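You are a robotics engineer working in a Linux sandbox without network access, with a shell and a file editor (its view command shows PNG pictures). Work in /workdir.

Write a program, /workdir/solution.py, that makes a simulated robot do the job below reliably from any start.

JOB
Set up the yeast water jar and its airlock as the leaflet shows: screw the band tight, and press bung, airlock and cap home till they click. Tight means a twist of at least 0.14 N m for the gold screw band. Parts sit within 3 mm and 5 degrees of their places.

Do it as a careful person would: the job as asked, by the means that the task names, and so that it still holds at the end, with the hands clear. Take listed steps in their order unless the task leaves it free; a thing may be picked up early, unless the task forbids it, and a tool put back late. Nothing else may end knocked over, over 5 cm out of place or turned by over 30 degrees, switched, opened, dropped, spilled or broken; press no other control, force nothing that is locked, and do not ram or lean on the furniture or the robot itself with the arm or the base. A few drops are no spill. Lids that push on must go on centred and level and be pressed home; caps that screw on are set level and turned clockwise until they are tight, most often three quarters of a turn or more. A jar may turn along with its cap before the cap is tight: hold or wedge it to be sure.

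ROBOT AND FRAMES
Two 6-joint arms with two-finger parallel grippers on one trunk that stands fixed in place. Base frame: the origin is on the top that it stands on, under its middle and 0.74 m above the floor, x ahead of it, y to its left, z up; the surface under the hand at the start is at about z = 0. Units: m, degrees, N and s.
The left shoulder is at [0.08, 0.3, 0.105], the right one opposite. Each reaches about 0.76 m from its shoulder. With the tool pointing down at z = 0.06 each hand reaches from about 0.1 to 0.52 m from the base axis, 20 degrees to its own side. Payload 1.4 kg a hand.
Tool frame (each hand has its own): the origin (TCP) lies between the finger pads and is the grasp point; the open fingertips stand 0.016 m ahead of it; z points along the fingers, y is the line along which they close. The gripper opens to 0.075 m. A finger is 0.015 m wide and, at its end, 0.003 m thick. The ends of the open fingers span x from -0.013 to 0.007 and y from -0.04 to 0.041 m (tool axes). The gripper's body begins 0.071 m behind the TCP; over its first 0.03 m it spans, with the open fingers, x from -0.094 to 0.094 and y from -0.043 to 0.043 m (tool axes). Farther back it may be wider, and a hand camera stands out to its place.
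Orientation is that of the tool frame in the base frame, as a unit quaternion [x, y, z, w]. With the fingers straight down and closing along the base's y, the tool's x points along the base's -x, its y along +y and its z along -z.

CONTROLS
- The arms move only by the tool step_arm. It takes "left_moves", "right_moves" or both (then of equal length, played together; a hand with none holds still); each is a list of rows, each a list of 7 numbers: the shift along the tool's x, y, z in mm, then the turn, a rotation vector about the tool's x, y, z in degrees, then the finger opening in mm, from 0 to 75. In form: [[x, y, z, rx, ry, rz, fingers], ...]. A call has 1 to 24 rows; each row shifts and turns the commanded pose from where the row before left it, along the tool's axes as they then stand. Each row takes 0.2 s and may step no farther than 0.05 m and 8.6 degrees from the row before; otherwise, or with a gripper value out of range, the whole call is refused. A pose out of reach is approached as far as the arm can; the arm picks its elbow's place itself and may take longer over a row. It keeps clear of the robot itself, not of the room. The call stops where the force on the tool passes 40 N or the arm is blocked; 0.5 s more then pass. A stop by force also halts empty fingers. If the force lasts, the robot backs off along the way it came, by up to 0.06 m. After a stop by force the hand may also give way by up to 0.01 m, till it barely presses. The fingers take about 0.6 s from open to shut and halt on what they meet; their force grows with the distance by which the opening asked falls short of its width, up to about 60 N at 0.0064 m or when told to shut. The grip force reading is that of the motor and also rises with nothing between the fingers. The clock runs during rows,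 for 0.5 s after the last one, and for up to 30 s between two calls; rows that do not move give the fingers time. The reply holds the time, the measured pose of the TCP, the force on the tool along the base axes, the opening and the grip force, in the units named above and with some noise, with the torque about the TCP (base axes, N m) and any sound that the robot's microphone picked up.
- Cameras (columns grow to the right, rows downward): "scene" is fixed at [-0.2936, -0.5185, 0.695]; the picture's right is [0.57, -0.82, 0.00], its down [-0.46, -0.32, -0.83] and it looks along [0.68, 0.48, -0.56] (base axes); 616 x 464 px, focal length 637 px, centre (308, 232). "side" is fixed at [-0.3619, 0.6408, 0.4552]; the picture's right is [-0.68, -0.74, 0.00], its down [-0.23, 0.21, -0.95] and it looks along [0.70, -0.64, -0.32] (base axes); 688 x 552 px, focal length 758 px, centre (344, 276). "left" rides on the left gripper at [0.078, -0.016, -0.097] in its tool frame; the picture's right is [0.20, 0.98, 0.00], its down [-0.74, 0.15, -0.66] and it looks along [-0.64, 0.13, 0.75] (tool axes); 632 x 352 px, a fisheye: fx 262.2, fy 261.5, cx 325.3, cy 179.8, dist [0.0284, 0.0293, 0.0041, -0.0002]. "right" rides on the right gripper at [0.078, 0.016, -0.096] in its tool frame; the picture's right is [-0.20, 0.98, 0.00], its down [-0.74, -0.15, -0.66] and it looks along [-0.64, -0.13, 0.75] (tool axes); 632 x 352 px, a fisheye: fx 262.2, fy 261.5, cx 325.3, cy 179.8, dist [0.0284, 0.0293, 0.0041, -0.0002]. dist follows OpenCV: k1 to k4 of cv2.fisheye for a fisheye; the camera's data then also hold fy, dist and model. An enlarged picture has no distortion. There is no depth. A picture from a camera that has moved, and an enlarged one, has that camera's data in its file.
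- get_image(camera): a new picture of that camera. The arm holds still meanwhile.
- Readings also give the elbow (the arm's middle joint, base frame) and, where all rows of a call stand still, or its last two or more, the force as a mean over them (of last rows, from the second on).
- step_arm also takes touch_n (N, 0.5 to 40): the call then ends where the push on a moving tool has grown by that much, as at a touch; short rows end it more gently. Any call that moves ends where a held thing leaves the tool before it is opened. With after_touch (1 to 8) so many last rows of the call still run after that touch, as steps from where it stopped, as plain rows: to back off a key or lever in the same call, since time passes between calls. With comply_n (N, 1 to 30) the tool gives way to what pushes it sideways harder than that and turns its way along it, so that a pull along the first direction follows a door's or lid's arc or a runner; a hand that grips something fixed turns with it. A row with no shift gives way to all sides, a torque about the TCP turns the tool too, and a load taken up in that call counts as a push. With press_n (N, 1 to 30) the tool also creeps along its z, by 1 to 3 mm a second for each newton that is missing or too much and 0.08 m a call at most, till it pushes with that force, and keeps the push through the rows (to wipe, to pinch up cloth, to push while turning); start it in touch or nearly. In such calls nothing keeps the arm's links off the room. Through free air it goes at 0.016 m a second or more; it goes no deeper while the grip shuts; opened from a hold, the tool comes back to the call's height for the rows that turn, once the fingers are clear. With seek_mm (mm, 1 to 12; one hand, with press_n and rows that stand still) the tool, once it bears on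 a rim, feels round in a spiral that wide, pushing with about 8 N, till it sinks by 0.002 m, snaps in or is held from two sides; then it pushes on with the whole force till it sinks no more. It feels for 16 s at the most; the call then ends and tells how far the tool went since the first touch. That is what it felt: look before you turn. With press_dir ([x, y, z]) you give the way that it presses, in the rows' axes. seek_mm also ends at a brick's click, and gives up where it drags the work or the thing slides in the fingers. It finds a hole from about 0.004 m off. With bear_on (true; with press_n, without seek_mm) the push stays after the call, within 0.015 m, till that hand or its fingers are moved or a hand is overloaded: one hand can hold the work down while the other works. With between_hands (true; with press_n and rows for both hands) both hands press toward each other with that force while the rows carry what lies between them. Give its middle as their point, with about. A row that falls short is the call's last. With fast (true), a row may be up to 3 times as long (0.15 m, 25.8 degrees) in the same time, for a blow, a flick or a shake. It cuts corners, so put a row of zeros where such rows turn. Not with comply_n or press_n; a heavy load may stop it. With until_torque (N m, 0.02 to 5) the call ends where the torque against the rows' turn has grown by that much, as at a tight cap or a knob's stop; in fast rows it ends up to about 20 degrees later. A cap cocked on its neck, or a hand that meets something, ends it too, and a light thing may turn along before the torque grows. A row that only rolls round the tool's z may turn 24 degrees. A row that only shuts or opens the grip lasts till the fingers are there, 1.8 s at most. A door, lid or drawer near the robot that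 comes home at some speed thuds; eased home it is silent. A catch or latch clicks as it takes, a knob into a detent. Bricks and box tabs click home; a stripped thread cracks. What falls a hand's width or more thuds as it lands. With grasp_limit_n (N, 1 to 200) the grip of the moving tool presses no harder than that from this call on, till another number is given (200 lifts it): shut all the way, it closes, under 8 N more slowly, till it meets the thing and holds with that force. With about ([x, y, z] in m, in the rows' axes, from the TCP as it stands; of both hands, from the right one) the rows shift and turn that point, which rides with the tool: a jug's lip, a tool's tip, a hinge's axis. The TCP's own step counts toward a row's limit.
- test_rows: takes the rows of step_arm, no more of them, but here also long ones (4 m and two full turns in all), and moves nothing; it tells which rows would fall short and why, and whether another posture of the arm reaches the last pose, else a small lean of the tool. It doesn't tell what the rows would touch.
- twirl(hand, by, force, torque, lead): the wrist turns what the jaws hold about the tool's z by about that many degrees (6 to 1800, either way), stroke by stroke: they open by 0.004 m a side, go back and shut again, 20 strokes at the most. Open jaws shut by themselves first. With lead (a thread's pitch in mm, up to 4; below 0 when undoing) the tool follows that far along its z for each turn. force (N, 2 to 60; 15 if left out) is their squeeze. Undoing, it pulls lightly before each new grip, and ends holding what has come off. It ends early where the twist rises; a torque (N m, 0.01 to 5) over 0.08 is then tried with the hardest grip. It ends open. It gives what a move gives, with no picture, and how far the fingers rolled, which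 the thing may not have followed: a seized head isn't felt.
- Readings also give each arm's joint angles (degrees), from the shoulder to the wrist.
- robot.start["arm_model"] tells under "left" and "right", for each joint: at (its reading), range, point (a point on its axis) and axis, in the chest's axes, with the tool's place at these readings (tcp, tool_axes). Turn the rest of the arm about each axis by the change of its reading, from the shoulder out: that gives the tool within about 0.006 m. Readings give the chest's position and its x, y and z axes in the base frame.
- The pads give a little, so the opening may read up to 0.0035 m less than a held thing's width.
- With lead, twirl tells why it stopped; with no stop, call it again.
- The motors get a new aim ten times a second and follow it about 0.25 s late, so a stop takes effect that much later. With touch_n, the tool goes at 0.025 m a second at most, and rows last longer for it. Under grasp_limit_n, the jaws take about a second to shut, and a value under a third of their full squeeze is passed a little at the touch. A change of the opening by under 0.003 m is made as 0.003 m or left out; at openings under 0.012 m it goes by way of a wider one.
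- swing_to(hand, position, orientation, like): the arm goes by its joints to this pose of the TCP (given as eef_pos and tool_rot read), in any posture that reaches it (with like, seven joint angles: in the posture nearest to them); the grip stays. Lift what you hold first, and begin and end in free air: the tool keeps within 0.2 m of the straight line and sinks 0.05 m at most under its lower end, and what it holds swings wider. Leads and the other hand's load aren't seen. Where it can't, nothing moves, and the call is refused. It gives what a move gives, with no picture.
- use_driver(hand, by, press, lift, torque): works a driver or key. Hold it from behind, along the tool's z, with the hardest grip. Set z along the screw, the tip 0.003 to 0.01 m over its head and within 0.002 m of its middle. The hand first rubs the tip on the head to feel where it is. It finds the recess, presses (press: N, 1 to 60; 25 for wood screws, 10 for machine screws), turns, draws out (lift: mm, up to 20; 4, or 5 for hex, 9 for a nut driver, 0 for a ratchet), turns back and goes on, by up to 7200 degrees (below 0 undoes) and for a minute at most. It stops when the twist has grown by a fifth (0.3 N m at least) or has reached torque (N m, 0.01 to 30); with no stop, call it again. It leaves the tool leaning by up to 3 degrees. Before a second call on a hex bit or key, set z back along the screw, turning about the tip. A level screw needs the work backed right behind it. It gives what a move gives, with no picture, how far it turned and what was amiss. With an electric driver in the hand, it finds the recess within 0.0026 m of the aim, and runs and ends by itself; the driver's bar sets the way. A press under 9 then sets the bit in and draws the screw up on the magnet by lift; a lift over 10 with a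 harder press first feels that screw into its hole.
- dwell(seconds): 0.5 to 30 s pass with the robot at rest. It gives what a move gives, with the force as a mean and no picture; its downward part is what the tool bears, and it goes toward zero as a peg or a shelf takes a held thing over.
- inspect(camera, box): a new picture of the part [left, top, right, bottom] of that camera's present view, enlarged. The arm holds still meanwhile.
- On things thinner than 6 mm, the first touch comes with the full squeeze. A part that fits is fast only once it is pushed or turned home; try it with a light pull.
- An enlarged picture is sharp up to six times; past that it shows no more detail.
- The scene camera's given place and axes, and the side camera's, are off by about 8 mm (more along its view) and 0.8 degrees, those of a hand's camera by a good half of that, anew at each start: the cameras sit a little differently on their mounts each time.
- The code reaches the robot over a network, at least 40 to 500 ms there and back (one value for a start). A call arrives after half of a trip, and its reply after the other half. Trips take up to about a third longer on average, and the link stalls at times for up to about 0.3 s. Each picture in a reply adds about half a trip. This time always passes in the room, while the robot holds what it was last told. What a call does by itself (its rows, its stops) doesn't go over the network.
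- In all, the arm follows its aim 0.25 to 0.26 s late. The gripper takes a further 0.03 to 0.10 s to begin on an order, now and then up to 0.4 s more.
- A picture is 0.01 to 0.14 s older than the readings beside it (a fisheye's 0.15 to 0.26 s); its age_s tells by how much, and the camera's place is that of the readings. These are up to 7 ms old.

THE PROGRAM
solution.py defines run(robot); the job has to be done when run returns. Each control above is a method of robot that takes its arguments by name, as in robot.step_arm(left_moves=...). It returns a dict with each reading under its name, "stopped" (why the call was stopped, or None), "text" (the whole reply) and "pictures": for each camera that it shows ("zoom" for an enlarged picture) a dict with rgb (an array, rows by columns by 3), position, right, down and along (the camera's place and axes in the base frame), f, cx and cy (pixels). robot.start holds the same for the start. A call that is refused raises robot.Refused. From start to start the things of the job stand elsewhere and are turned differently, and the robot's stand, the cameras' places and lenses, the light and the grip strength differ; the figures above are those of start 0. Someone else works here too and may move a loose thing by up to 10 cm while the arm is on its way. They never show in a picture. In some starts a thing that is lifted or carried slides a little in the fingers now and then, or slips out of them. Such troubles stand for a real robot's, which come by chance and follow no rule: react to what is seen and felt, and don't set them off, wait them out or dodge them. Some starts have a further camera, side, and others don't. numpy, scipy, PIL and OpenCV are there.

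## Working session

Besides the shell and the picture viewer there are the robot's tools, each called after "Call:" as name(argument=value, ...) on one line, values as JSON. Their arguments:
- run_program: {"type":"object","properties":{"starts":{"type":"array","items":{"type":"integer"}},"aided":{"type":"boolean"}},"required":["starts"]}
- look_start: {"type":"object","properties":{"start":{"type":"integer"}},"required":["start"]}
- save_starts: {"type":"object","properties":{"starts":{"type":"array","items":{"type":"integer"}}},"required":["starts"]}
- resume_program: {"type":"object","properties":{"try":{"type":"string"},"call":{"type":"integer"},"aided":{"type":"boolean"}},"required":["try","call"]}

Start 0 reads:
time_s: 0.0
left_eef_pos: [0.3971, 0.293, 0.1122]
left_tool_rot: [-0.004, 1.0, -0.007, -0.006]
left_contact_force: [-0.2, -1.0, 0.5]
left_wrist_torque: [0.02, -0.01, -0.03]
left_finger_gap: 0.0751
left_grip_force: 0.1
left_joint angles: [0.6, 25.1, 0.0, 76.9, 78.7, 89.2, 1.1]
left_elbow: [0.192, 0.2979, 0.3439]
right_eef_pos: [0.398, -0.2937, 0.121]
right_tool_rot: [0.004, 1.0, 0.007, -0.011]
right_contact_force: [0.1, 0.1, 0.8]
right_wrist_torque: [-0.02, -0.05, 0.01]
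right_finger_gap: 0.0751
right_grip_force: 0.1
right_joint angles: [0.5, 26.0, 0.0, 73.7, 81.6, 89.2, 0.9]
right_elbow: [0.196, -0.2989, 0.342]
chest position: [0.0001, -0.0, 0.105]
chest axes: [[1.0, 0.0, 0.0], [0.0, 1.0, 0.0], [0.0, 0.0, 1.0]]
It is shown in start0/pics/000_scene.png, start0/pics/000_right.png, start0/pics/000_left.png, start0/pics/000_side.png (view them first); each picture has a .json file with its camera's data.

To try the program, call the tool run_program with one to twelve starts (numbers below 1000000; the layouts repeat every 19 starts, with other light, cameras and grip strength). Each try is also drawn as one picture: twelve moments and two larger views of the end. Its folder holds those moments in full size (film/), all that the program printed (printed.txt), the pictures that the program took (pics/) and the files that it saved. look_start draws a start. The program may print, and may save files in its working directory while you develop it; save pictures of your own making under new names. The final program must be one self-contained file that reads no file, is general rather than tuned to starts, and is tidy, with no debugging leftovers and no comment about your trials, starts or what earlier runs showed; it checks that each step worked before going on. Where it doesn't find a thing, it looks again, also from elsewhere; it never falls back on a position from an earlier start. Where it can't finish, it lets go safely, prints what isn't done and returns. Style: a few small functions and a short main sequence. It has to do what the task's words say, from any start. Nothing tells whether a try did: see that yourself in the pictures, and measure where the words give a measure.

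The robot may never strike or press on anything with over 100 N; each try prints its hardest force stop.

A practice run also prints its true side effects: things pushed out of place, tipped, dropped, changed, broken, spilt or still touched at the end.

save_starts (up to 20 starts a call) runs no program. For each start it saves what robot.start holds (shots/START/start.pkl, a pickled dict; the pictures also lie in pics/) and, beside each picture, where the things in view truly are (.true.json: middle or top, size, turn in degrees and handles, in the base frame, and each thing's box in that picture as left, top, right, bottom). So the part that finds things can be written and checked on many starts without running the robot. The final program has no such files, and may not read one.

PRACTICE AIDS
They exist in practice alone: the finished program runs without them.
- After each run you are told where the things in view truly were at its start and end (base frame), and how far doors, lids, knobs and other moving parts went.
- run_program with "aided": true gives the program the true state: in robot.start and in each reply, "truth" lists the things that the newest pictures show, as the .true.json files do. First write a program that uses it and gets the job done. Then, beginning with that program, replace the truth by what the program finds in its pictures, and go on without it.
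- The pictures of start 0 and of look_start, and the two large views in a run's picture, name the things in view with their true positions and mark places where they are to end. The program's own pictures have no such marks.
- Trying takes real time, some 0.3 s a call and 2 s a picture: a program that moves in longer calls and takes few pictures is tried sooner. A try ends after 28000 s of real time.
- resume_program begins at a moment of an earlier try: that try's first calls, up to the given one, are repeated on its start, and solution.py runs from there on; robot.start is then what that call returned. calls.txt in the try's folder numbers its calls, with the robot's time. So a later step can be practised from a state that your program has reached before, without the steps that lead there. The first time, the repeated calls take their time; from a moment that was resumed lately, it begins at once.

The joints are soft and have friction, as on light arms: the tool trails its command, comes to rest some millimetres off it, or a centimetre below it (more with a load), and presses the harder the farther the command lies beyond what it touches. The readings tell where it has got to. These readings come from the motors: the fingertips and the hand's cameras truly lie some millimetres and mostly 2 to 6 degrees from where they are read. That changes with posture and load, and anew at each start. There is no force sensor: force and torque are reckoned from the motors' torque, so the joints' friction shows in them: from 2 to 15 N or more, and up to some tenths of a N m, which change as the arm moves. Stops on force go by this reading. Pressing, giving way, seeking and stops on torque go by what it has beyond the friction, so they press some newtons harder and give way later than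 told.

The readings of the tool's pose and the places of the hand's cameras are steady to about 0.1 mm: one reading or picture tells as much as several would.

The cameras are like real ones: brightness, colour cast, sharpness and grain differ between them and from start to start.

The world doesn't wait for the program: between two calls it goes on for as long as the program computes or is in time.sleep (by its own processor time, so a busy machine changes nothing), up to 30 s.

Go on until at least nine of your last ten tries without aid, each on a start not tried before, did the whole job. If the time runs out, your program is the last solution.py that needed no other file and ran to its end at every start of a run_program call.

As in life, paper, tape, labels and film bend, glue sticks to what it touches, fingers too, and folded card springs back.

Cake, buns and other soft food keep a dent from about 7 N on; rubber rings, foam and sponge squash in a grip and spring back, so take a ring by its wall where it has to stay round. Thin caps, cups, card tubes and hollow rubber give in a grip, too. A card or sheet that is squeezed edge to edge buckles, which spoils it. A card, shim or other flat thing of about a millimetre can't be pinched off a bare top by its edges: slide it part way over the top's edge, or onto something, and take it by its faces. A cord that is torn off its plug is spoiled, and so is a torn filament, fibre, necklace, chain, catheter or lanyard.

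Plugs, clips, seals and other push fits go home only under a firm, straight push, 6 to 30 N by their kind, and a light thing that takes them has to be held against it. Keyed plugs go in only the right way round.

```bash
cd /workdir; ls -laR . | head -60; for f in start0/pics/*.json; do echo $f; cat $f; echo; done; nproc; python3 -V; pip list 2>/dev/null | head -50
```

```text
.:
total 16
drwxr-xr-x  4 agent agent 4096 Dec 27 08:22 .
drwxr-xr-x 22 root  root  4096 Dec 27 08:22 ..
drwxr-xr-x  2 agent agent 4096 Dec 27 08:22 pics
drwxr-xr-x  3 agent agent 4096 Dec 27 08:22 start0

./pics:
total 8
drwxr-xr-x 2 agent agent 4096 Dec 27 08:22 .
drwxr-xr-x 4 agent agent 4096 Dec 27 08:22 ..

./start0:
total 12
drwxr-xr-x 3 agent agent 4096 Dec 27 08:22 .
drwxr-xr-x 4 agent agent 4096 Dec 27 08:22 ..
drwxr-xr-x 2 agent agent 4096 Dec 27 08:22 pics

./start0/pics:
total 1476
drwxr-xr-x 2 agent agent   4096 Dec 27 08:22 .
drwxr-xr-x 3 agent agent   4096 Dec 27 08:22 ..
-rw-r--r-- 1 agent agent    273 Jan  1  1970 000_left.json
-rw-r--r-- 1 agent agent 269185 Jan  1  1970 000_left.png
-rw-r--r-- 1 agent agent    275 Jan  1  1970 000_right.json
-rw-r--r-- 1 agent agent 269177 Jan  1  1970 000_right.png
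-rw-r--r-- 1 agent agent    197 Jan  1  1970 000_scene.json
-rw-r--r-- 1 agent agent 440380 Jan  1  1970 000_scene.png
-rw-r--r-- 1 agent agent    199 Jan  1  1970 000_side.json
-rw-r--r-- 1 agent agent 501975 Jan  1  1970 000_side.png
start0/pics/000_left.json
{"position": [0.3201, 0.2778, 0.2101], "right": [-0.2112, 0.9774, -0.01], "down": [0.7467, 0.1679, 0.6435], "along": [0.6307, 0.1284, -0.7654], "f": 262.2, "cx": 325.3, "cy": 179.8, "fy": 261.5, "dist": [0.0284, 0.0293, 0.0041, -0.0002], "model": "fisheye", "age_s": 0.247}
start0/pics/000_right.json
{"position": [0.322, -0.2788, 0.2188], "right": [0.2097, 0.9777, 0.0099], "down": [0.7527, -0.1679, 0.6366], "along": [0.6241, -0.1261, -0.7711], "f": 262.2, "cx": 325.3, "cy": 179.8, "fy": 261.5, "dist": [0.0284, 0.0293, 0.0041, -0.0002], "model": "fisheye", "age_s": 0.196}
start0/pics/000_scene.json
{"position": [-0.2936, -0.5185, 0.695], "right": [0.5746, -0.8184, 0.0], "down": [-0.4554, -0.3198, -0.8308], "along": [0.68, 0.4774, -0.5565], "f": 637.4, "cx": 308.0, "cy": 232.0, "age_s": 0.106}
start0/pics/000_side.json
{"position": [-0.3619, 0.6408, 0.4552], "right": [-0.6778, -0.7352, 0.0], "down": [-0.232, 0.2139, -0.9489], "along": [0.6976, -0.6432, -0.3156], "f": 758.3, "cx": 344.0, "cy": 276.0, "age_s": 0.124}
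2
Python 3.13.15
```

View /workdir/start0/pics/000_scene.png

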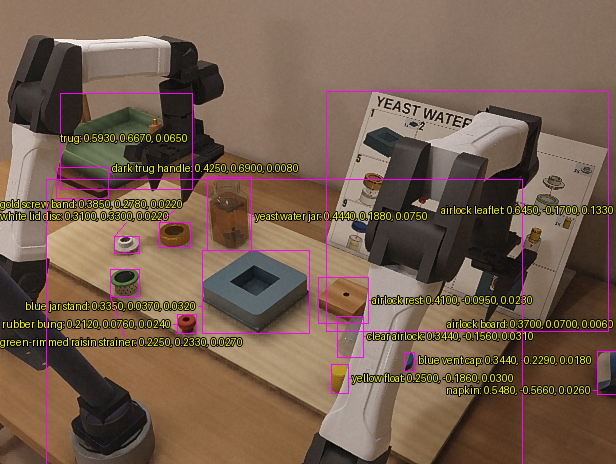

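View /workdir/start0/pics/000_side.png

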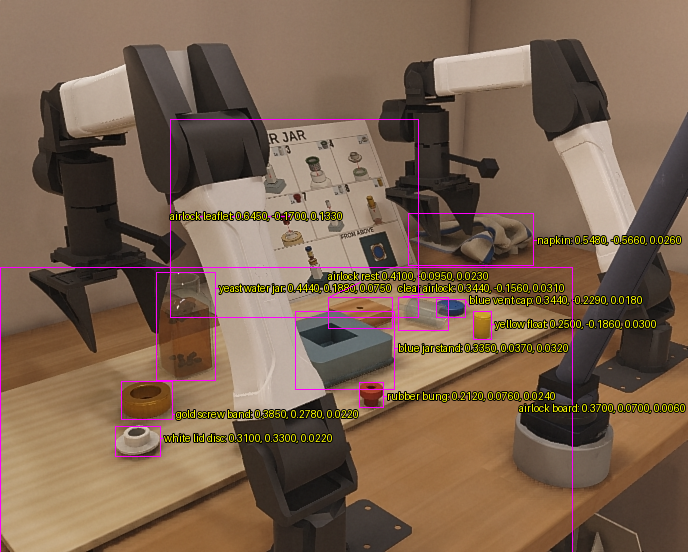

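View /workdir/start0/pics/000_left.png

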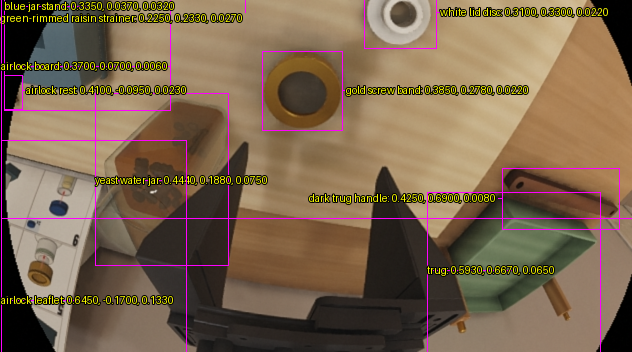

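View /workdir/start0/pics/000_right.png

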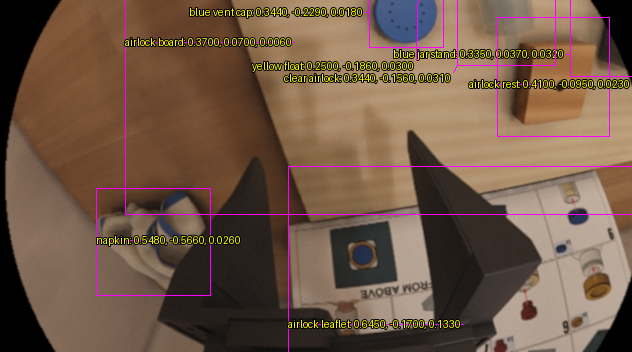

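Call:
save_starts(starts=[0,1,2,3,4,5,6,7,8,9,10,11,12,13,14,15,16,17,18])

```text
shots/0: start.pkl, pics/000_scene.true.json, pics/000_right.true.json, pics/000_left.true.json, pics/000_side.true.json
shots/1: start.pkl, pics/000_scene.true.json, pics/000_right.true.json, pics/000_left.true.json, pics/000_side.true.json
shots/2: start.pkl, pics/000_scene.true.json, pics/000_right.true.json, pics/000_left.true.json, pics/000_side.true.json
shots/3: start.pkl, pics/000_scene.true.json, pics/000_right.true.json, pics/000_left.true.json, pics/000_side.true.json
shots/4: start.pkl, pics/000_scene.true.json, pics/000_right.true.json, pics/000_left.true.json, pics/000_side.true.json
shots/5: start.pkl, pics/000_scene.true.json, pics/000_right.true.json, pics/000_left.true.json, pics/000_side.true.json
shots/6: start.pkl, pics/000_scene.true.json, pics/000_right.true.json, pics/000_left.true.json, pics/000_side.true.json
shots/7: start.pkl, pics/000_scene.true.json, pics/000_right.true.json, pics/000_left.true.json, pics/000_side.true.json
shots/8: start.pkl, pics/000_scene.true.json, pics/000_right.true.json, pics/000_left.true.json, pics/000_side.true.json
shots/9: start.pkl, pics/000_scene.true.json, pics/000_right.true.json, pics/000_left.true.json, pics/000_side.true.json
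shots/10: start.pkl, pics/000_scene.true.json, pics/000_right.true.json, pics/000_left.true.json, pics/000_side.true.json
shots/11: start.pkl, pics/000_scene.true.json, pics/000_right.true.json, pics/000_left.true.json, pics/000_side.true.json
shots/12: start.pkl, pics/000_scene.true.json, pics/000_right.true.json, pics/000_left.true.json, pics/000_side.true.json
shots/13: start.pkl, pics/000_scene.true.json, pics/000_right.true.json, pics/000_left.true.json, pics/000_side.true.json
shots/14: start.pkl, pics/000_scene.true.json, pics/000_right.true.json, pics/000_left.true.json, pics/000_side.true.json
shots/15: start.pkl, pics/000_scene.true.json, pics/000_right.true.json, pics/000_left.true.json, pics/000_side.true.json
shots/16: start.pkl, pics/000_scene.true.json, pics/000_right.true.json, pics/000_left.true.json, pics/000_side.true.json
shots/17: start.pkl, pics/000_scene.true.json, pics/000_right.true.json, pics/000_left.true.json, pics/000_side.true.json
shots/18: start.pkl, pics/000_scene.true.json, pics/000_right.true.json, pics/000_left.true.json, pics/000_side.true.json
```

```bash
cd /workdir; ls -R shots/0 shots/1; cat shots/0/pics/000_scene.true.json; echo; python3 -c "
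import pickle
s=pickle.load(open('shots/0/start.pkl','rb'))
for k,v in s.items():
    if k=='pictures':
        for c,p in v.items(): print(c,{a:(b if a!='rgb' else b.shape) for a,b in p.items()})
    else: print(k,v)
"; python3 -c "import cv2,scipy,numpy;print(cv2.__version__,scipy.__version__,numpy.__version__)"; python3 -c "import torch" ; python3 -c "import sklearn"; python3 -c "import matplotlib"; which gcc g++ cc; free -g
```

```text
shots/0:
pics
start.pkl

shots/0/pics:
000_left.json
000_left.png
000_left.true.json
000_right.json
000_right.png
000_right.true.json
000_scene.json
000_scene.png
000_scene.true.json
000_side.json
000_side.png
000_side.true.json

shots/1:
pics
start.pkl

shots/1/pics:
000_left.json
000_left.png
000_left.true.json
000_right.json
000_right.png
000_right.true.json
000_scene.json
000_scene.png
000_scene.true.json
000_side.json
000_side.png
000_side.true.json
{"time_s": 0.0, "things": [{"name": "blue jar stand", "centre": [0.335, 0.037, 0.032], "size": [0.13, 0.13, 0.04], "yaw": 177.0, "tilt": 0, "foot_top_z": [0.012, 0.052], "box": [202, 250, 309, 333]}, {"name": "yeast water jar", "centre": [0.444, 0.188, 0.075], "size": [0.058, 0.058, 0.126], "yaw": 178.0, "tilt": 0, "foot_top_z": [0.012, 0.138], "box": [207, 177, 251, 250]}, {"name": "green-rimmed raisin strainer", "centre": [0.225, 0.233, 0.027], "size": [0.046, 0.046, 0.029], "yaw": -21.0, "tilt": 0, "foot_top_z": [0.012, 0.041], "box": [110, 269, 139, 296]}, {"name": "white lid disc", "centre": [0.31, 0.33, 0.022], "size": [0.046, 0.046, 0.02], "yaw": -90.0, "tilt": 0, "foot_top_z": [0.012, 0.032], "box": [114, 236, 139, 253]}, {"name": "yellow float", "centre": [0.25, -0.186, 0.03], "size": [0.024, 0.024, 0.035], "yaw": -43.0, "tilt": 0, "foot_top_z": [0.012, 0.047], "box": [331, 364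, 348, 393]}, {"name": "gold screw band", "centre": [0.385, 0.278, 0.022], "size": [0.057, 0.057, 0.02], "yaw": -8.0, "tilt": 0, "foot_top_z": [0.012, 0.033], "box": [159, 222, 190, 247]}, {"name": "rubber bung", "centre": [0.212, 0.076, 0.024], "size": [0.028, 0.028, 0.023], "yaw": -100.0, "tilt": 0, "foot_top_z": [0.012, 0.035], "box": [177, 314, 196, 333]}, {"name": "clear airlock", "centre": [0.344, -0.156, 0.031], "size": [0.038, 0.038, 0.075], "yaw": 12.0, "tilt": 90, "foot_top_z": [0.012, 0.05], "box": [337, 316, 363, 357]}, {"name": "blue vent cap", "centre": [0.344, -0.229, 0.018], "size": [0.045, 0.045, 0.012], "yaw": -39.0, "tilt": 0, "foot_top_z": [0.012, 0.024], "box": [404, 352, 414, 371]}, {"name": "airlock rest", "centre": [0.41, -0.095, 0.023], "size": [0.07, 0.07, 0.022], "yaw": -90.0, "tilt": 0, "foot_top_z": [0.012, 0.034], "box": [318, 277, 368, 323]}, {"name": "airlock board", "centre": [0.37, 0.07, 0.006], "size": [0.84, 0.34, 0.012], "yaw": -90.0, "tilt": 0, "foot_top_z": [0.0, 0.012], "box": [46, 179, 522, 464]}, {"name": "airlock leaflet", "centre": [0.645, -0.17, 0.133], "size": [0.42, 0.193, 0.265], "yaw": -90.0, "tilt": 0, "foot_top_z": [0.0, 0.265], "box": [326, 91, 608, 331]}, {"name": "napkin", "centre": [0.548, -0.566, 0.026], "corners": [[0.467, -0.635, 0.035], [0.609, -0.662, 0.004], [0.69, -0.5, 0.003], [0.479, -0.483, 0.011]], "top_z": 0.079, "own_corners": [[0.475, -0.494, 0.001], [0.531, -0.618, 0.001], [0.5, -0.659, 0.01], [0.69, -0.5, 0.003]], "lies_open": 0.23, "box": [597, 351, 616, 394]}, {"name": "dark trug handle", "centre": [0.425, 0.69, 0.008], "size": [0.314, 0.024, 0.016], "yaw": -90.0, "tilt": 0, "foot_top_z": [0.0, 0.016], "box": [56, 167, 108, 198]}, {"name": "trug", "centre": [0.593, 0.667, 0.065], "size": [0.3, 0.262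, 0.129], "yaw": -93.0, "tilt": 0, "foot_top_z": [0.0, 0.129], "box": [60, 93, 192, 189]}]}
stopped None
text time_s: 0.0
left_eef_pos: [0.3971, 0.293, 0.1122]
left_tool_rot: [-0.004, 1.0, -0.007, -0.006]
left_contact_force: [-0.2, -1.0, 0.5]
left_wrist_torque: [0.02, -0.01, -0.03]
left_finger_gap: 0.0751
left_grip_force: 0.1
left_joint angles: [0.6, 25.1, 0.0, 76.9, 78.7, 89.2, 1.1]
left_elbow: [0.192, 0.2979, 0.3439]
right_eef_pos: [0.398, -0.2937, 0.121]
right_tool_rot: [0.004, 1.0, 0.007, -0.011]
right_contact_force: [0.1, 0.1, 0.8]
right_wrist_torque: [-0.02, -0.05, 0.01]
right_finger_gap: 0.0751
right_grip_force: 0.1
right_joint angles: [0.5, 26.0, 0.0, 73.7, 81.6, 89.2, 0.9]
right_elbow: [0.196, -0.2989, 0.342]
chest position: [0.0001, -0.0, 0.105]
chest axes: [[1.0, 0.0, 0.0], [0.0, 1.0, 0.0], [0.0, 0.0, 1.0]]
time_s 0.0
left_eef_pos [0.3971, 0.293, 0.1122]
left_tool_rot [-0.004, 1.0, -0.007, -0.006]
left_contact_force [-0.2, -1.0, 0.5]
left_wrist_torque [0.02, -0.01, -0.03]
left_finger_gap 0.0751
left_grip_force 0.1
left_joint angles [0.6, 25.1, 0.0, 76.9, 78.7, 89.2, 1.1]
left_elbow [0.192, 0.2979, 0.3439]
right_eef_pos [0.398, -0.2937, 0.121]
right_tool_rot [0.004, 1.0, 0.007, -0.011]
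right_contact_force [0.1, 0.1, 0.8]
right_wrist_torque [-0.02, -0.05, 0.01]
right_finger_gap 0.0751
right_grip_force 0.1
right_joint angles [0.5, 26.0, 0.0, 73.7, 81.6, 89.2, 0.9]
right_elbow [0.196, -0.2989, 0.342]
chest position [0.0001, -0.0, 0.105]
chest axes [[1.0, 0.0, 0.0], [0.0, 1.0, 0.0], [0.0, 0.0, 1.0]]
scene {'position': array([-0.2936, -0.5185,  0.695 ]), 'right': array([ 0.5746, -0.8184,  0.    ]), 'down': array([-0.4554, -0.3198, -0.8308]), 'along': array([ 0.68  ,  0.4774, -0.5565]), 'f': 637.4, 'cx': 308.0, 'cy': 232.0, 'age_s': 0.106, 'rgb': (464, 616, 3)}
right {'position': array([ 0.322 , -0.2788,  0.2188]), 'right': array([0.2097, 0.9777, 0.0099]), 'down': array([ 0.7527, -0.1679,  0.6366]), 'along': array([ 0.6241, -0.1261, -0.7711]), 'f': 262.2, 'cx': 325.3, 'cy': 179.8, 'fy': 261.5, 'dist': array([ 0.0284,  0.0293,  0.0041, -0.0002]), 'model': 'fisheye', 'age_s': 0.196, 'rgb': (352, 632, 3)}
left {'position': array([0.3201, 0.2778, 0.2101]), 'right': array([-0.2112,  0.9774, -0.01  ]), 'down': array([0.7467, 0.1679, 0.6435]), 'along': array([ 0.6307,  0.1284, -0.7654]), 'f': 262.2, 'cx': 325.3, 'cy': 179.8, 'fy': 261.5, 'dist': array([ 0.0284,  0.0293,  0.0041, -0.0002]), 'model': 'fisheye', 'age_s': 0.247, 'rgb': (352, 632, 3)}
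side {'position': array([-0.3619,  0.6408,  0.4552]), 'right': array([-0.6778, -0.7352,  0.    ]), 'down': array([-0.232 ,  0.2139, -0.9489]), 'along': array([ 0.6976, -0.6432, -0.3156]), 'f': 758.3, 'cx': 344.0, 'cy': 276.0, 'age_s': 0.124, 'rgb': (552, 688, 3)}
arm_model {'left': {'at': [0.64, 25.1, 0.0, 76.88, 78.75, 89.21, 1.15], 'range': [[-148.0, 173.0], [-88.0, 118.0], [0.0, 0.0], [2.0, 175.0], [-88.0, 88.0], [2.0, 178.0], [-118.0, 118.0]], 'point': [[0.06, 0.3, -0.0409], [0.08, 0.2998, 0.0], [0.08, 0.2998, 0.0], [0.192, 0.2985, 0.2391], [0.4441, 0.2957, 0.2469], [0.4826, 0.2953, 0.1724], [0.4427, 0.2952, 0.1376]], 'axis': [[0.0, 0.0, -1.0], [0.0112, 0.9999, 0.0], [0.0, 0.0, 0.0], [0.0112, 0.9999, 0.0], [0.0112, 0.9999, 0.0], [0.9999, -0.0112, -0.0127], [0.0129, 0.0137, 0.9998]], 'slides': [False, False, False, False, False, False, False], 'tcp': [0.397, 0.293, 0.0072], 'tool_axes': [[-0.9999, -0.0088, 0.013], [-0.009, 0.9999, -0.0136], [-0.0129, -0.0137, -0.9998]]}, 'right': {'at': [0.54, 25.99, 0.0, 73.67, 81.61, 89.15, 0.89], 'range': [[-148.0, 173.0], [-88.0, 118.0], [0.0, 0.0], [2.0, 175.0], [-88.0, 88.0], [2.0, 178.0], [-118.0, 118.0]], 'point': [[0.06, -0.3, -0.0409], [0.08, -0.2998, 0.0], [0.08, -0.2998, 0.0], [0.1957, -0.2987, 0.2373], [0.4473, -0.2963, 0.2553], [0.4851, -0.296, 0.1805], [0.4449, -0.2959, 0.1461]], 'axis': [[0.0, 0.0, 1.0], [-0.0094, 1.0, 0.0], [0.0, 0.0, 0.0], [-0.0094, 1.0, 0.0], [-0.0094, 1.0, 0.0], [-0.9997, -0.0094, 0.0222], [-0.0224, 0.0146, -0.9996]], 'slides': [False, False, False, False, False, False, False], 'tcp': [0.3979, -0.2937, 0.0161], 'tool_axes': [[-0.9997, 0.0062, 0.0224], [0.0065, 0.9999, 0.0144], [-0.0224, 0.0146, -0.9996]]}}
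4.12.0 1.16.1 2.3.5
               total        used        free      shared  buff/cache   available
Mem:               3           0           3           0           0           3
Swap:              0           0           0Traceback (most recent call last):
  File "<string>", line 1, in <module>
    import torch
ModuleNotFoundError: No module named 'torch'
Traceback (most recent call last):
  File "<string>", line 1, in <module>
    import sklearn
ModuleNotFoundError: No module named 'sklearn'
Traceback (most recent call last):
  File "<string>", line 1, in <module>
    import matplotlib
ModuleNotFoundError: No module named 'matplotlib'
which: no gcc in (/usr/local/sbin:/usr/local/bin:/usr/sbin:/usr/bin:/sbin:/bin)
which: no g++ in (/usr/local/sbin:/usr/local/bin:/usr/sbin:/usr/bin:/sbin:/bin)
which: no cc in (/usr/local/sbin:/usr/local/bin:/usr/sbin:/usr/bin:/sbin:/bin)
```

```bash
cd /workdir; cat > tab.py <<'E'
import json,glob,pickle
for s in range(19):
    th={}
    for f in glob.glob(f'shots/{s}/pics/*.true.json'):
        for t in json.load(open(f))['things']: th[t['name']]=t
    st=pickle.load(open(f'shots/{s}/start.pkl','rb'))
    print('--',s,list(st['pictures']),st['left_eef_pos'],st['right_eef_pos'],st['chest position'])
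    for n,t in th.items():
        print('   ',n,t['centre'],t.get('size'),t.get('yaw'),t.get('tilt'))
E
python3 tab.py | head -150
python3 -c "
from PIL import Image
ims=[Image.open(f'shots/{s}/pics/000_scene.png') for s in range(19)]
print([i.size for i in ims])
for k in range(0,19,6):
    M=Image.new('RGB',(1920,1000))
    for j,i in enumerate(ims[k:k+6]): M.paste(i,((j%3)*640,(j//3)*500))
    M.save(f'pics/m{k}.png')
"
```

```text
-- 0 ['scene', 'right', 'left', 'side'] [0.3971, 0.293, 0.1122] [0.398, -0.2937, 0.121] [0.0001, -0.0, 0.105]
    blue jar stand [0.335, 0.037, 0.032] [0.13, 0.13, 0.04] 177.0 0
    yeast water jar [0.444, 0.188, 0.075] [0.058, 0.058, 0.126] 178.0 0
    green-rimmed raisin strainer [0.225, 0.233, 0.027] [0.046, 0.046, 0.029] -21.0 0
    white lid disc [0.31, 0.33, 0.022] [0.046, 0.046, 0.02] -90.0 0
    yellow float [0.25, -0.186, 0.03] [0.024, 0.024, 0.035] -43.0 0
    gold screw band [0.385, 0.278, 0.022] [0.057, 0.057, 0.02] -8.0 0
    rubber bung [0.212, 0.076, 0.024] [0.028, 0.028, 0.023] -100.0 0
    clear airlock [0.344, -0.156, 0.031] [0.038, 0.038, 0.075] 12.0 90
    blue vent cap [0.344, -0.229, 0.018] [0.045, 0.045, 0.012] -39.0 0
    airlock rest [0.41, -0.095, 0.023] [0.07, 0.07, 0.022] -90.0 0
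    airlock board [0.37, 0.07, 0.006] [0.84, 0.34, 0.012] -90.0 0
    airlock leaflet [0.645, -0.17, 0.133] [0.42, 0.193, 0.265] -90.0 0
    napkin [0.548, -0.566, 0.026] None None None
    dark trug handle [0.425, 0.69, 0.008] [0.314, 0.024, 0.016] -90.0 0
    trug [0.593, 0.667, 0.065] [0.3, 0.262, 0.129] -93.0 0
-- 1 ['scene', 'right', 'left', 'side'] [0.3975, 0.2932, 0.1125] [0.3991, -0.2941, 0.1209] [-0.0, -0.0, 0.1051]
    blue jar stand [0.357, 0.101, 0.032] [0.13, 0.13, 0.04] 108.0 0
    yeast water jar [0.49, 0.179, 0.075] [0.058, 0.058, 0.126] -169.0 0
    green-rimmed raisin strainer [0.225, 0.218, 0.027] [0.046, 0.046, 0.029] -116.0 0
    white lid disc [0.321, 0.251, 0.022] [0.046, 0.046, 0.02] 177.0 0
    yellow float [0.175, 0.042, 0.012] [0.024, 0.024, 0.035] -90.0 90
    gold screw band [0.505, 0.3, 0.022] [0.057, 0.057, 0.02] -50.0 0
    rubber bung [0.229, -0.094, 0.024] [0.028, 0.028, 0.023] 87.0 0
    clear airlock [0.44, -0.038, 0.031] [0.038, 0.038, 0.075] -11.0 90
    blue vent cap [0.367, -0.177, 0.018] [0.045, 0.045, 0.012] 69.0 0
    airlock rest [0.41, -0.095, 0.023] [0.07, 0.07, 0.022] -90.0 0
    airlock board [0.37, 0.07, 0.006] [0.84, 0.34, 0.012] -90.0 0
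    airlock leaflet [0.65, -0.155, 0.133] [0.42, 0.193, 0.265] -90.0 0
    napkin [0.548, -0.566, 0.026] None None None
    dark trug handle [0.425, 0.69, 0.008] [0.314, 0.024, 0.016] -90.0 0
    trug [0.593, 0.683, 0.065] [0.3, 0.262, 0.129] -94.0 0
-- 2 ['scene', 'right', 'left', 'side'] [0.3983, 0.2938, 0.1127] [0.3982, -0.2935, 0.1212] [0.0001, -0.0001, 0.1049]
    blue jar stand [0.437, 0.035, 0.032] [0.13, 0.13, 0.04] 19.0 0
    yeast water jar [0.467, 0.388, 0.075] [0.058, 0.058, 0.126] 8.0 0
    green-rimmed raisin strainer [0.302, 0.061, 0.027] [0.046, 0.046, 0.029] -119.0 0
    white lid disc [0.31, 0.33, 0.022] [0.046, 0.046, 0.02] -90.0 0
    yellow float [0.247, -0.244, 0.03] [0.024, 0.024, 0.035] -159.0 0
    gold screw band [0.505, 0.256, 0.022] [0.057, 0.057, 0.02] 34.0 0
    rubber bung [0.285, -0.046, 0.024] [0.028, 0.028, 0.023] -170.0 0
    clear airlock [0.502, -0.164, 0.031] [0.038, 0.038, 0.075] -75.0 90
    blue vent cap [0.374, -0.171, 0.018] [0.045, 0.045, 0.012] 0.0 0
    airlock rest [0.41, -0.095, 0.023] [0.07, 0.07, 0.022] -90.0 0
    airlock board [0.37, 0.07, 0.006] [0.84, 0.34, 0.012] -90.0 0
    airlock leaflet [0.645, -0.17, 0.133] [0.42, 0.193, 0.265] -90.0 0
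    napkin [0.548, -0.566, 0.026] None None None
    dark trug handle [0.425, 0.69, 0.008] [0.314, 0.024, 0.016] -90.0 0
-- 3 ['scene', 'right', 'left', 'side'] [0.3892, 0.221, 0.1252] [0.3985, -0.2937, 0.1213] [0.0001, 0.0001, 0.105]
    blue jar stand [0.3, 0.02, 0.032] [0.13, 0.13, 0.04] -90.0 0
    yeast water jar [0.419, 0.35, 0.075] [0.058, 0.058, 0.126] 46.0 0
    green-rimmed raisin strainer [0.151, 0.224, 0.027] [0.046, 0.046, 0.029] 55.0 0
    white lid disc [0.26, 0.28, 0.022] [0.046, 0.046, 0.02] -90.0 0
    yellow float [0.158, -0.029, 0.03] [0.024, 0.024, 0.035] -53.0 0
    gold screw band [0.424, 0.053, 0.022] [0.057, 0.057, 0.02] 73.0 0
    rubber bung [0.155, 0.07, 0.024] [0.028, 0.028, 0.023] -165.0 0
    clear airlock [0.451, -0.173, 0.031] [0.038, 0.038, 0.075] -15.0 90
    blue vent cap [0.316, -0.306, 0.018] [0.045, 0.045, 0.012] 171.0 0
    airlock rest [0.36, -0.145, 0.023] [0.07, 0.07, 0.022] -90.0 0
    airlock leaflet [0.595, -0.22, 0.133] [0.42, 0.193, 0.265] -90.0 0
    airlock board [0.32, 0.02, 0.006] [0.84, 0.34, 0.012] -90.0 0
    napkin [0.498, -0.616, 0.026] None None None
    dark trug handle [0.375, 0.64, 0.008] [0.314, 0.024, 0.016] -90.0 0
-- 4 ['scene', 'right', 'left', 'side'] [0.3982, 0.2924, 0.1127] [0.3983, -0.2943, 0.1216] [-0.0001, 0.0002, 0.1051]
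    blue jar stand [0.329, 0.002, 0.032] [0.13, 0.13, 0.04] -70.0 0
    yeast water jar [0.324, 0.197, 0.075] [0.058, 0.058, 0.126] -163.0 0
    green-rimmed raisin strainer [0.163, 0.202, 0.027] [0.046, 0.046, 0.029] 13.0 0
    white lid disc [0.26, 0.28, 0.022] [0.046, 0.046, 0.02] -90.0 0
    yellow float [0.229, -0.289, 0.03] [0.024, 0.024, 0.035] -175.0 0
    gold screw band [0.382, 0.336, 0.022] [0.057, 0.057, 0.02] -14.0 0
    rubber bung [0.223, -0.211, 0.024] [0.028, 0.028, 0.023] 143.0 0
    clear airlock [0.411, -0.268, 0.031] [0.038, 0.038, 0.075] 69.0 90
    blue vent cap [0.336, -0.283, 0.018] [0.045, 0.045, 0.012] 19.0 0
    airlock rest [0.36, -0.145, 0.023] [0.07, 0.07, 0.022] -90.0 0
    airlock leaflet [0.595, -0.22, 0.133] [0.42, 0.193, 0.265] -90.0 0
    airlock board [0.32, 0.02, 0.006] [0.84, 0.34, 0.012] -90.0 0
    napkin [0.498, -0.616, 0.026] None None None
    dark trug handle [0.375, 0.64, 0.008] [0.314, 0.024, 0.016] -90.0 0
    trug [0.547, 0.63, 0.065] [0.3, 0.262, 0.129] -93.0 0
-- 5 ['scene', 'right', 'left', 'side'] [0.398, 0.2932, 0.1113] [0.4, -0.2947, 0.1212] [-0.0001, 0.0002, 0.1051]
    blue jar stand [0.356, 0.041, 0.032] [0.13, 0.13, 0.04] 162.0 0
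    yeast water jar [0.495, 0.088, 0.075] [0.058, 0.058, 0.126] 129.0 0
    green-rimmed raisin strainer [0.218, 0.209, 0.027] [0.046, 0.046, 0.029] 36.0 0
    white lid disc [0.31, 0.33, 0.022] [0.046, 0.046, 0.02] -90.0 0
    yellow float [0.171, 0.025, 0.012] [0.024, 0.024, 0.035] 88.0 90
    gold screw band [0.492, 0.322, 0.022] [0.057, 0.057, 0.02] 40.0 0
    rubber bung [0.284, 0.172, 0.024] [0.028, 0.028, 0.023] 120.0 0
    clear airlock [0.348, -0.127, 0.031] [0.038, 0.038, 0.075] -99.0 90
    blue vent cap [0.425, -0.228, 0.018] [0.045, 0.045, 0.012] -95.0 0
    airlock rest [0.41, -0.095, 0.023] [0.07, 0.07, 0.022] -90.0 0
    airlock board [0.37, 0.07, 0.006] [0.84, 0.34, 0.012] -90.0 0
    airlock leaflet [0.648, -0.171, 0.133] [0.42, 0.193, 0.265] -91.0 0
    napkin [0.548, -0.566, 0.026] None None None
    dark trug handle [0.425, 0.69, 0.008] [0.314, 0.024, 0.016] -90.0 0
-- 6 ['scene', 'right', 'left', 'side'] [0.3977, 0.294, 0.1141] [0.398, -0.294, 0.1214] [0.0, 0.0, 0.105]
    blue jar stand [0.418, 0.078, 0.032] [0.13, 0.13, 0.04] -121.0 0
    yeast water jar [0.49, 0.239, 0.075] [0.058, 0.058, 0.126] 24.0 0
    green-rimmed raisin strainer [0.234, 0.172, 0.027] [0.046, 0.046, 0.029] -134.0 0
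    white lid disc [0.31, 0.33, 0.022] [0.046, 0.046, 0.02] -90.0 0
    yellow float [0.225, -0.039, 0.03] [0.024, 0.024, 0.035] 163.0 0
    gold screw band [0.445, 0.389, 0.022] [0.057, 0.057, 0.02] 49.0 0
    rubber bung [0.277, 0.0, 0.024] [0.028, 0.028, 0.023] -100.0 0
    clear airlock [0.411, -0.196, 0.031] [0.038, 0.038, 0.075] -15.0 90
    blue vent cap [0.464, -0.254, 0.018] [0.045, 0.045, 0.012] 175.0 0
    airlock rest [0.41, -0.095, 0.023] [0.07, 0.07, 0.022] -90.0 0
    airlock board [0.37, 0.07, 0.006] [0.84, 0.34, 0.012] -90.0 0
    airlock leaflet [0.648, -0.19, 0.133] [0.42, 0.193, 0.265] -90.0 0
    napkin [0.548, -0.566, 0.026] None None None
    dark trug handle [0.425, 0.69, 0.008] [0.314, 0.024, 0.016] -90.0 0
    trug [0.602, 0.675, 0.065] [0.3, 0.262, 0.129] -88.0 0
-- 7 ['scene', 'right', 'left', 'side'] [0.3974, 0.2935, 0.1143] [0.3987, -0.2937, 0.1228] [-0.0001, 0.0001, 0.105]
    blue jar stand [0.364, 0.012, 0.032] [0.13, 0.13, 0.04] -177.0 0
    yeast water jar [0.502, 0.127, 0.075] [0.058, 0.058, 0.126] -21.0 0
    green-rimmed raisin strainer [0.252, 0.116, 0.027] [0.046, 0.046, 0.029] 25.0 0
    white lid disc [0.31, 0.23, 0.022] [0.046, 0.046, 0.02] -90.0 0
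    yellow float [0.273, -0.288, 0.03] [0.024, 0.024, 0.035] -22.0 0
    gold screw band [0.388, 0.269, 0.022] [0.057, 0.057, 0.02] 37.0 0
    rubber bung [0.218, -0.321, 0.024] [0.028, 0.028, 0.023] 129.0 0
    clear airlock [0.504, -0.125, 0.031] [0.038, 0.038, 0.075] 103.0 90
    blue vent cap [0.458, -0.275, 0.018] [0.045, 0.045, 0.012] 28.0 0
    airlock rest [0.41, -0.195, 0.023] [0.07, 0.07, 0.022] -90.0 0
    airlock leaflet [0.646, -0.256, 0.133] [0.42, 0.193, 0.265] -90.0 0
    airlock board [0.37, -0.03, 0.006] [0.84, 0.34, 0.012] -90.0 0
    dark trug handle [0.425, 0.59, 0.008] [0.314, 0.024, 0.016] -90.0 0
    trug [0.592, 0.57, 0.065] [0.3, 0.262, 0.129] -89.0 0
    napkin [0.548, -0.666, 0.026] None None None
-- 8 ['scene', 'right', 'left', 'side'] [0.3877, 0.2197, 0.1225] [0.3983, -0.2939, 0.1218] [-0.0, 0.0001, 0.1052]
    blue jar stand [0.382, 0.215, 0.032] [0.13, 0.13, 0.04] 94.0 0
    yeast water jar [0.435, 0.346, 0.075] [0.058, 0.058, 0.126] 74.0 0
    green-rimmed raisin strainer [0.221, 0.157, 0.027] [0.046, 0.046, 0.029] 12.0 0
    white lid disc [0.328, 0.373, 0.022] [0.046, 0.046, 0.02] 59.0 0
    yellow float [0.228, -0.067, 0.03] [0.024, 0.024, 0.035] -45.0 0
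    gold screw band [0.424, 0.477, 0.022] [0.057, 0.057, 0.02] 82.0 0
    rubber bung [0.291, -0.016, 0.024] [0.028, 0.028, 0.023] 165.0 0
    clear airlock [0.463, 0.103, 0.031] [0.038, 0.038, 0.075] 82.0 90
    blue vent cap [0.439, -0.147, 0.018] [0.045, 0.045, 0.012] 148.0 0
    airlock board [0.37, 0.17, 0.006] [0.84, 0.34, 0.012] -90.0 0
    airlock rest [0.41, 0.005, 0.023] [0.07, 0.07, 0.022] -90.0 0
    napkin [0.548, -0.466, 0.026] None None None
    airlock leaflet [0.645, -0.07, 0.133] [0.42, 0.193, 0.265] -90.0 0
-- 9 ['scene', 'right', 'left', 'side'] [0.3977, 0.293, 0.113] [0.3994, -0.2936, 0.1214] [-0.0001, -0.0001, 0.1049]
    blue jar stand [0.3, 0.12, 0.032] [0.13, 0.13, 0.04] -90.0 0
    yeast water jar [0.421, 0.103, 0.075] [0.058, 0.058, 0.126] 110.0 0
    green-rimmed raisin strainer [0.165, 0.178, 0.027] [0.046, 0.046, 0.029] -180.0 0
    white lid disc [0.26, 0.38, 0.022] [0.046, 0.046, 0.02] -90.0 0
    yellow float [0.25, -0.209, 0.03] [0.024, 0.024, 0.035] 73.0 0
    gold screw band [0.454, 0.292, 0.022] [0.057, 0.057, 0.02] 128.0 0
    rubber bung [0.192, 0.087, 0.024] [0.028, 0.028, 0.023] 45.0 0
    clear airlock [0.326, -0.24, 0.031] [0.038, 0.038, 0.075] -142.0 90
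    blue vent cap [0.448, -0.147, 0.018] [0.045, 0.045, 0.012] 152.0 0
    airlock board [0.32, 0.12, 0.006] [0.84, 0.34, 0.012] -90.0 0
[(616, 464), (616, 464), (616, 464), (616, 464), (616, 464), (616, 464), (616, 464), (616, 464), (616, 464), (616, 464), (616, 464), (616, 464), (616, 464), (616, 464), (616, 464), (616, 464), (616, 464), (616, 464), (616, 464)]
```

View /workdir/pics/m0.png

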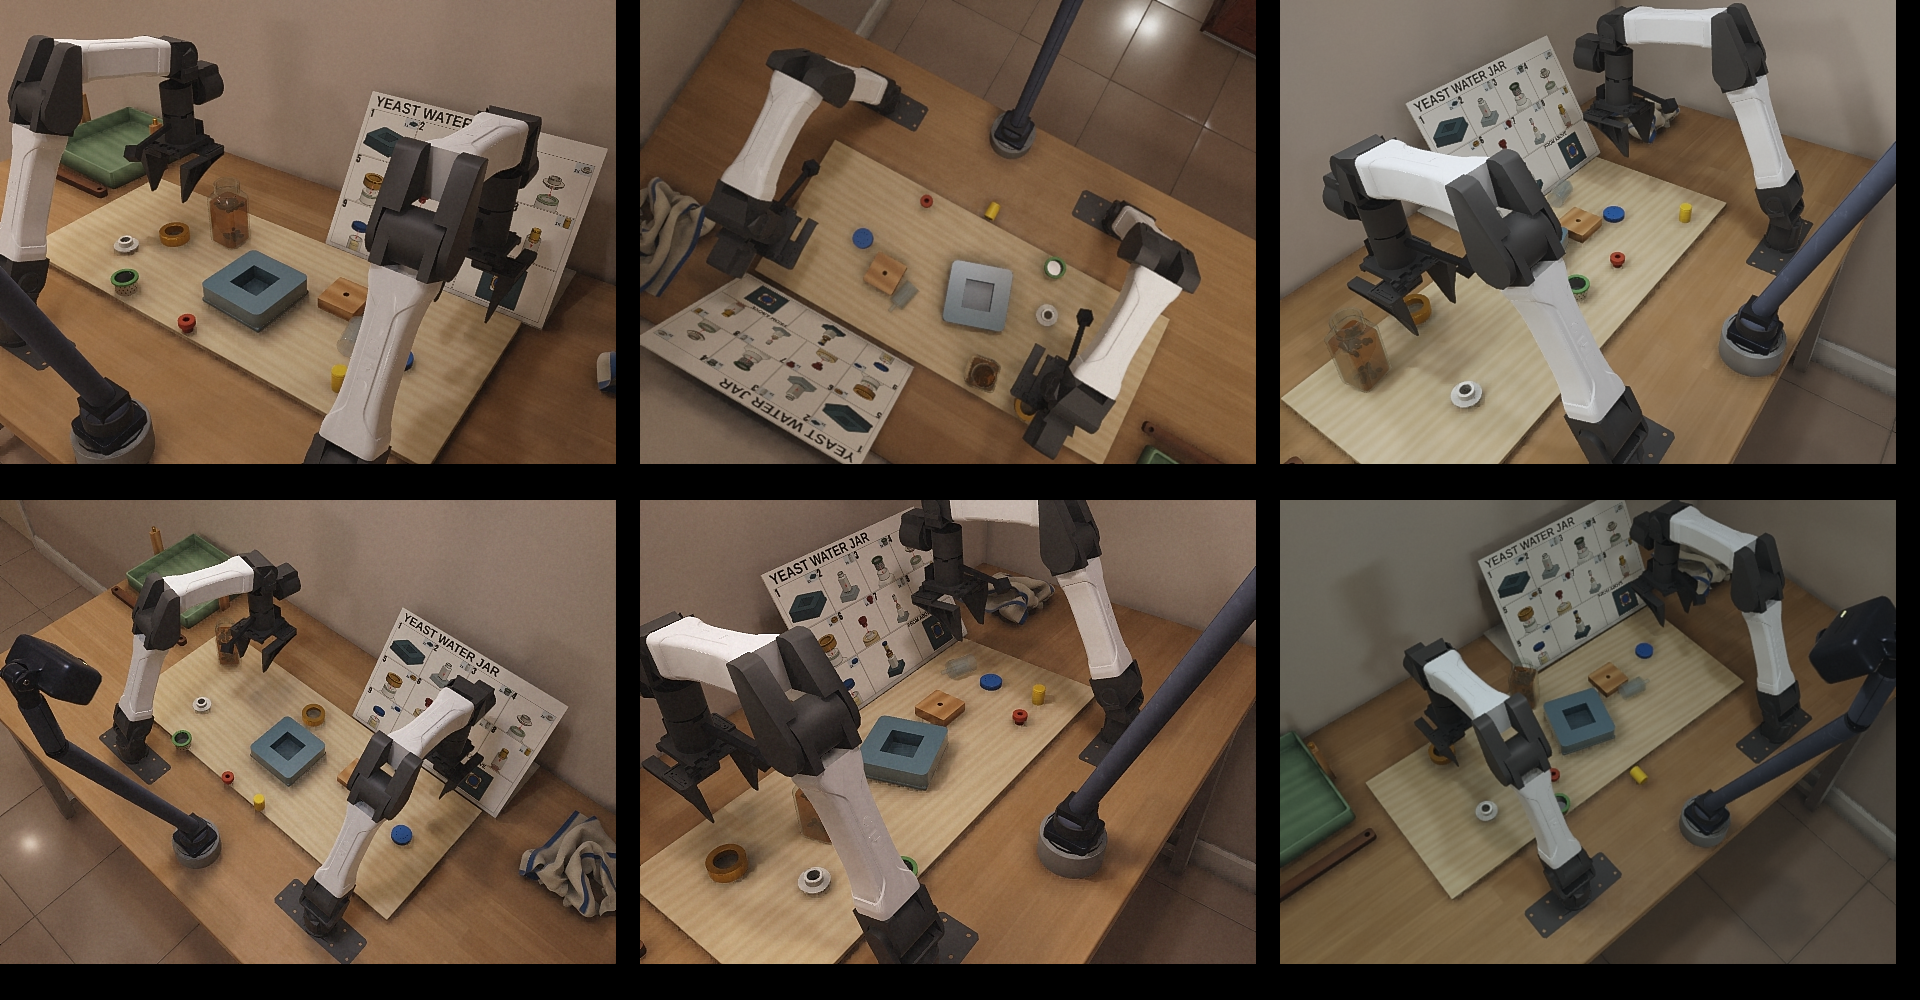

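```bash
cd /workdir; cat > tab.py <<'E'
import json,glob,pickle
short={'blue jar stand':'stand','yeast water jar':'jar','green-rimmed raisin strainer':'str','white lid disc':'disc','yellow float':'float','gold screw band':'band','rubber bung':'bung','clear airlock':'lock','blue vent cap':'cap','airlock rest':'rest','airlock board':'board','airlock leaflet':'leaf'}
for s in range(19):
    th={}
    for f in glob.glob(f'shots/{s}/pics/*.true.json'):
        for t in json.load(open(f))['things']: th[t['name']]=t
    st=pickle.load(open(f'shots/{s}/start.pkl','rb'))
    o=f'{s} {"S" if "side" in st["pictures"] else "-"} '
    for n,k in short.items():
        t=th.get(n)
        if t is None: o+=k+' ?; ';continue
        c=t['centre']; o+=f"{k} {c[0]*1000:.0f},{c[1]*1000:.0f}"
        if k in('stand','jar','lock') or t['tilt']: o+=f" y{t['yaw']:.0f}"
        if (t['tilt'] and k!='lock') or (k=='lock' and t['tilt']!=90): o+=f" T{t['tilt']} z{c[2]}"
        o+='; '
    print(o, [n for n in th if n not in short and n not in('napkin','trug','dark trug handle')])
E
python3 tab.py
cat > solution.py <<'E'
import numpy as np
from PIL import Image
def run(robot):
    for cam in ('scene',):
        r = robot.inspect(camera='scene', box=[0, 270, 290, 464])
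        print(r['text'])
        print({k: v for k, v in r['pictures']['zoom'].items() if k != 'rgb'}, r['pictures']['zoom']['rgb'].shape)
        robot.inspect(camera='scene', box=[120, 330, 280, 464])
        robot.inspect(camera='scene', box=[60, 300, 220, 434])
        robot.inspect(camera='scene', box=[0, 270, 160, 404])
E
```

```text
0 S stand 335,37 y177; jar 444,188 y178; str 225,233; disc 310,330; float 250,-186; band 385,278; bung 212,76; lock 344,-156 y12; cap 344,-229; rest 410,-95; board 370,70; leaf 645,-170;  []
1 S stand 357,101 y108; jar 490,179 y-169; str 225,218; disc 321,251; float 175,42 y-90 T90 z0.012; band 505,300; bung 229,-94; lock 440,-38 y-11; cap 367,-177; rest 410,-95; board 370,70; leaf 650,-155;  []
2 S stand 437,35 y19; jar 467,388 y8; str 302,61; disc 310,330; float 247,-244; band 505,256; bung 285,-46; lock 502,-164 y-75; cap 374,-171; rest 410,-95; board 370,70; leaf 645,-170;  []
3 S stand 300,20 y-90; jar 419,350 y46; str 151,224; disc 260,280; float 158,-29; band 424,53; bung 155,70; lock 451,-173 y-15; cap 316,-306; rest 360,-145; board 320,20; leaf 595,-220;  []
4 S stand 329,2 y-70; jar 324,197 y-163; str 163,202; disc 260,280; float 229,-289; band 382,336; bung 223,-211; lock 411,-268 y69; cap 336,-283; rest 360,-145; board 320,20; leaf 595,-220;  []
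5 S stand 356,41 y162; jar 495,88 y129; str 218,209; disc 310,330; float 171,25 y88 T90 z0.012; band 492,322; bung 284,172; lock 348,-127 y-99; cap 425,-228; rest 410,-95; board 370,70; leaf 648,-171;  []
6 S stand 418,78 y-121; jar 490,239 y24; str 234,172; disc 310,330; float 225,-39; band 445,389; bung 277,0; lock 411,-196 y-15; cap 464,-254; rest 410,-95; board 370,70; leaf 648,-190;  []
7 S stand 364,12 y-177; jar 502,127 y-21; str 252,116; disc 310,230; float 273,-288; band 388,269; bung 218,-321; lock 504,-125 y103; cap 458,-275; rest 410,-195; board 370,-30; leaf 646,-256;  []
8 S stand 382,215 y94; jar 435,346 y74; str 221,157; disc 328,373; float 228,-67; band 424,477; bung 291,-16; lock 463,103 y82; cap 439,-147; rest 410,5; board 370,170; leaf 645,-70;  []
9 S stand 300,120 y-90; jar 421,103 y110; str 165,178; disc 260,380; float 250,-209; band 454,292; bung 192,87; lock 326,-240 y-142; cap 448,-147; rest 360,-45; board 320,120; leaf 595,-120;  []
10 S stand 435,81 y38; jar 435,381 y-116; str 237,194; disc 310,330; float 275,134; band 503,260; bung 248,-174; lock 504,-99 y-45; cap 430,-189; rest 410,-95; board 370,70; leaf 645,-170;  []
11 S stand 376,-76 y0; jar 397,283 y120; str 255,-189; disc 310,230; float 232,-123; band 515,-8; bung 218,-73; lock 461,-306 y37; cap 429,-384; rest 410,-195; board 370,-30; leaf 645,-270;  []
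12 S stand 390,19 y-135; jar 382,254 y-156; str 166,199; disc 260,280; float 184,8; band 358,340; bung 159,-170; lock 441,-221 y-18; cap 306,-283; rest 360,-145; board 320,20; leaf 595,-220;  []
13 S stand 337,36 y88; jar 506,339 y-14; str 257,265; disc 310,330; float 210,-211; band 373,157; bung 277,134; lock 494,7 y-77; cap 370,-240; rest 410,-95; board 370,70; leaf 645,-170;  []
14 S stand 377,-63 y-93; jar 446,82 y-84; str 209,165; disc 310,230; float 261,-310; band 389,311; bung 260,-142; lock 447,-256 y-173; cap 447,-310; rest 410,-195; board 370,-30; leaf 645,-270;  []
15 S stand 342,13 y-166; jar 477,94 y5; str 229,199; disc 328,168; float 202,-15; band 480,324; bung 272,-103; lock 506,-106 y53; cap 401,-350; rest 410,-145; board 370,20; leaf 645,-220;  ['picket fence', 'slotted drying block']
16 S stand 460,67 y-89; jar 401,254 y83; str 280,144; disc 310,330; float 176,-15 y-90 T89 z0.012; band 365,434; bung 216,167; lock 411,-280 y-83; cap 366,-189; rest 410,-95; board 370,70; leaf 645,-170;  []
17 S stand 350,170 y-90; jar 471,470 y-135; str 232,233; disc 327,375; float 224,-85; band 477,191; bung 250,-5; lock 377,69 y10 T44 z0.041; cap 469,-139; rest 410,5; board 370,170; leaf 645,-70;  []
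18 S stand 284,14 y-135; jar 433,50 y-109; str 162,205; disc 260,280; float 129,14 y95 T89 z0.012; band 383,282; bung 221,-114; lock 435,-280 y-117; cap 301,-244; rest 360,-145; board 320,20; leaf 595,-220;  ['small tower storey']
```

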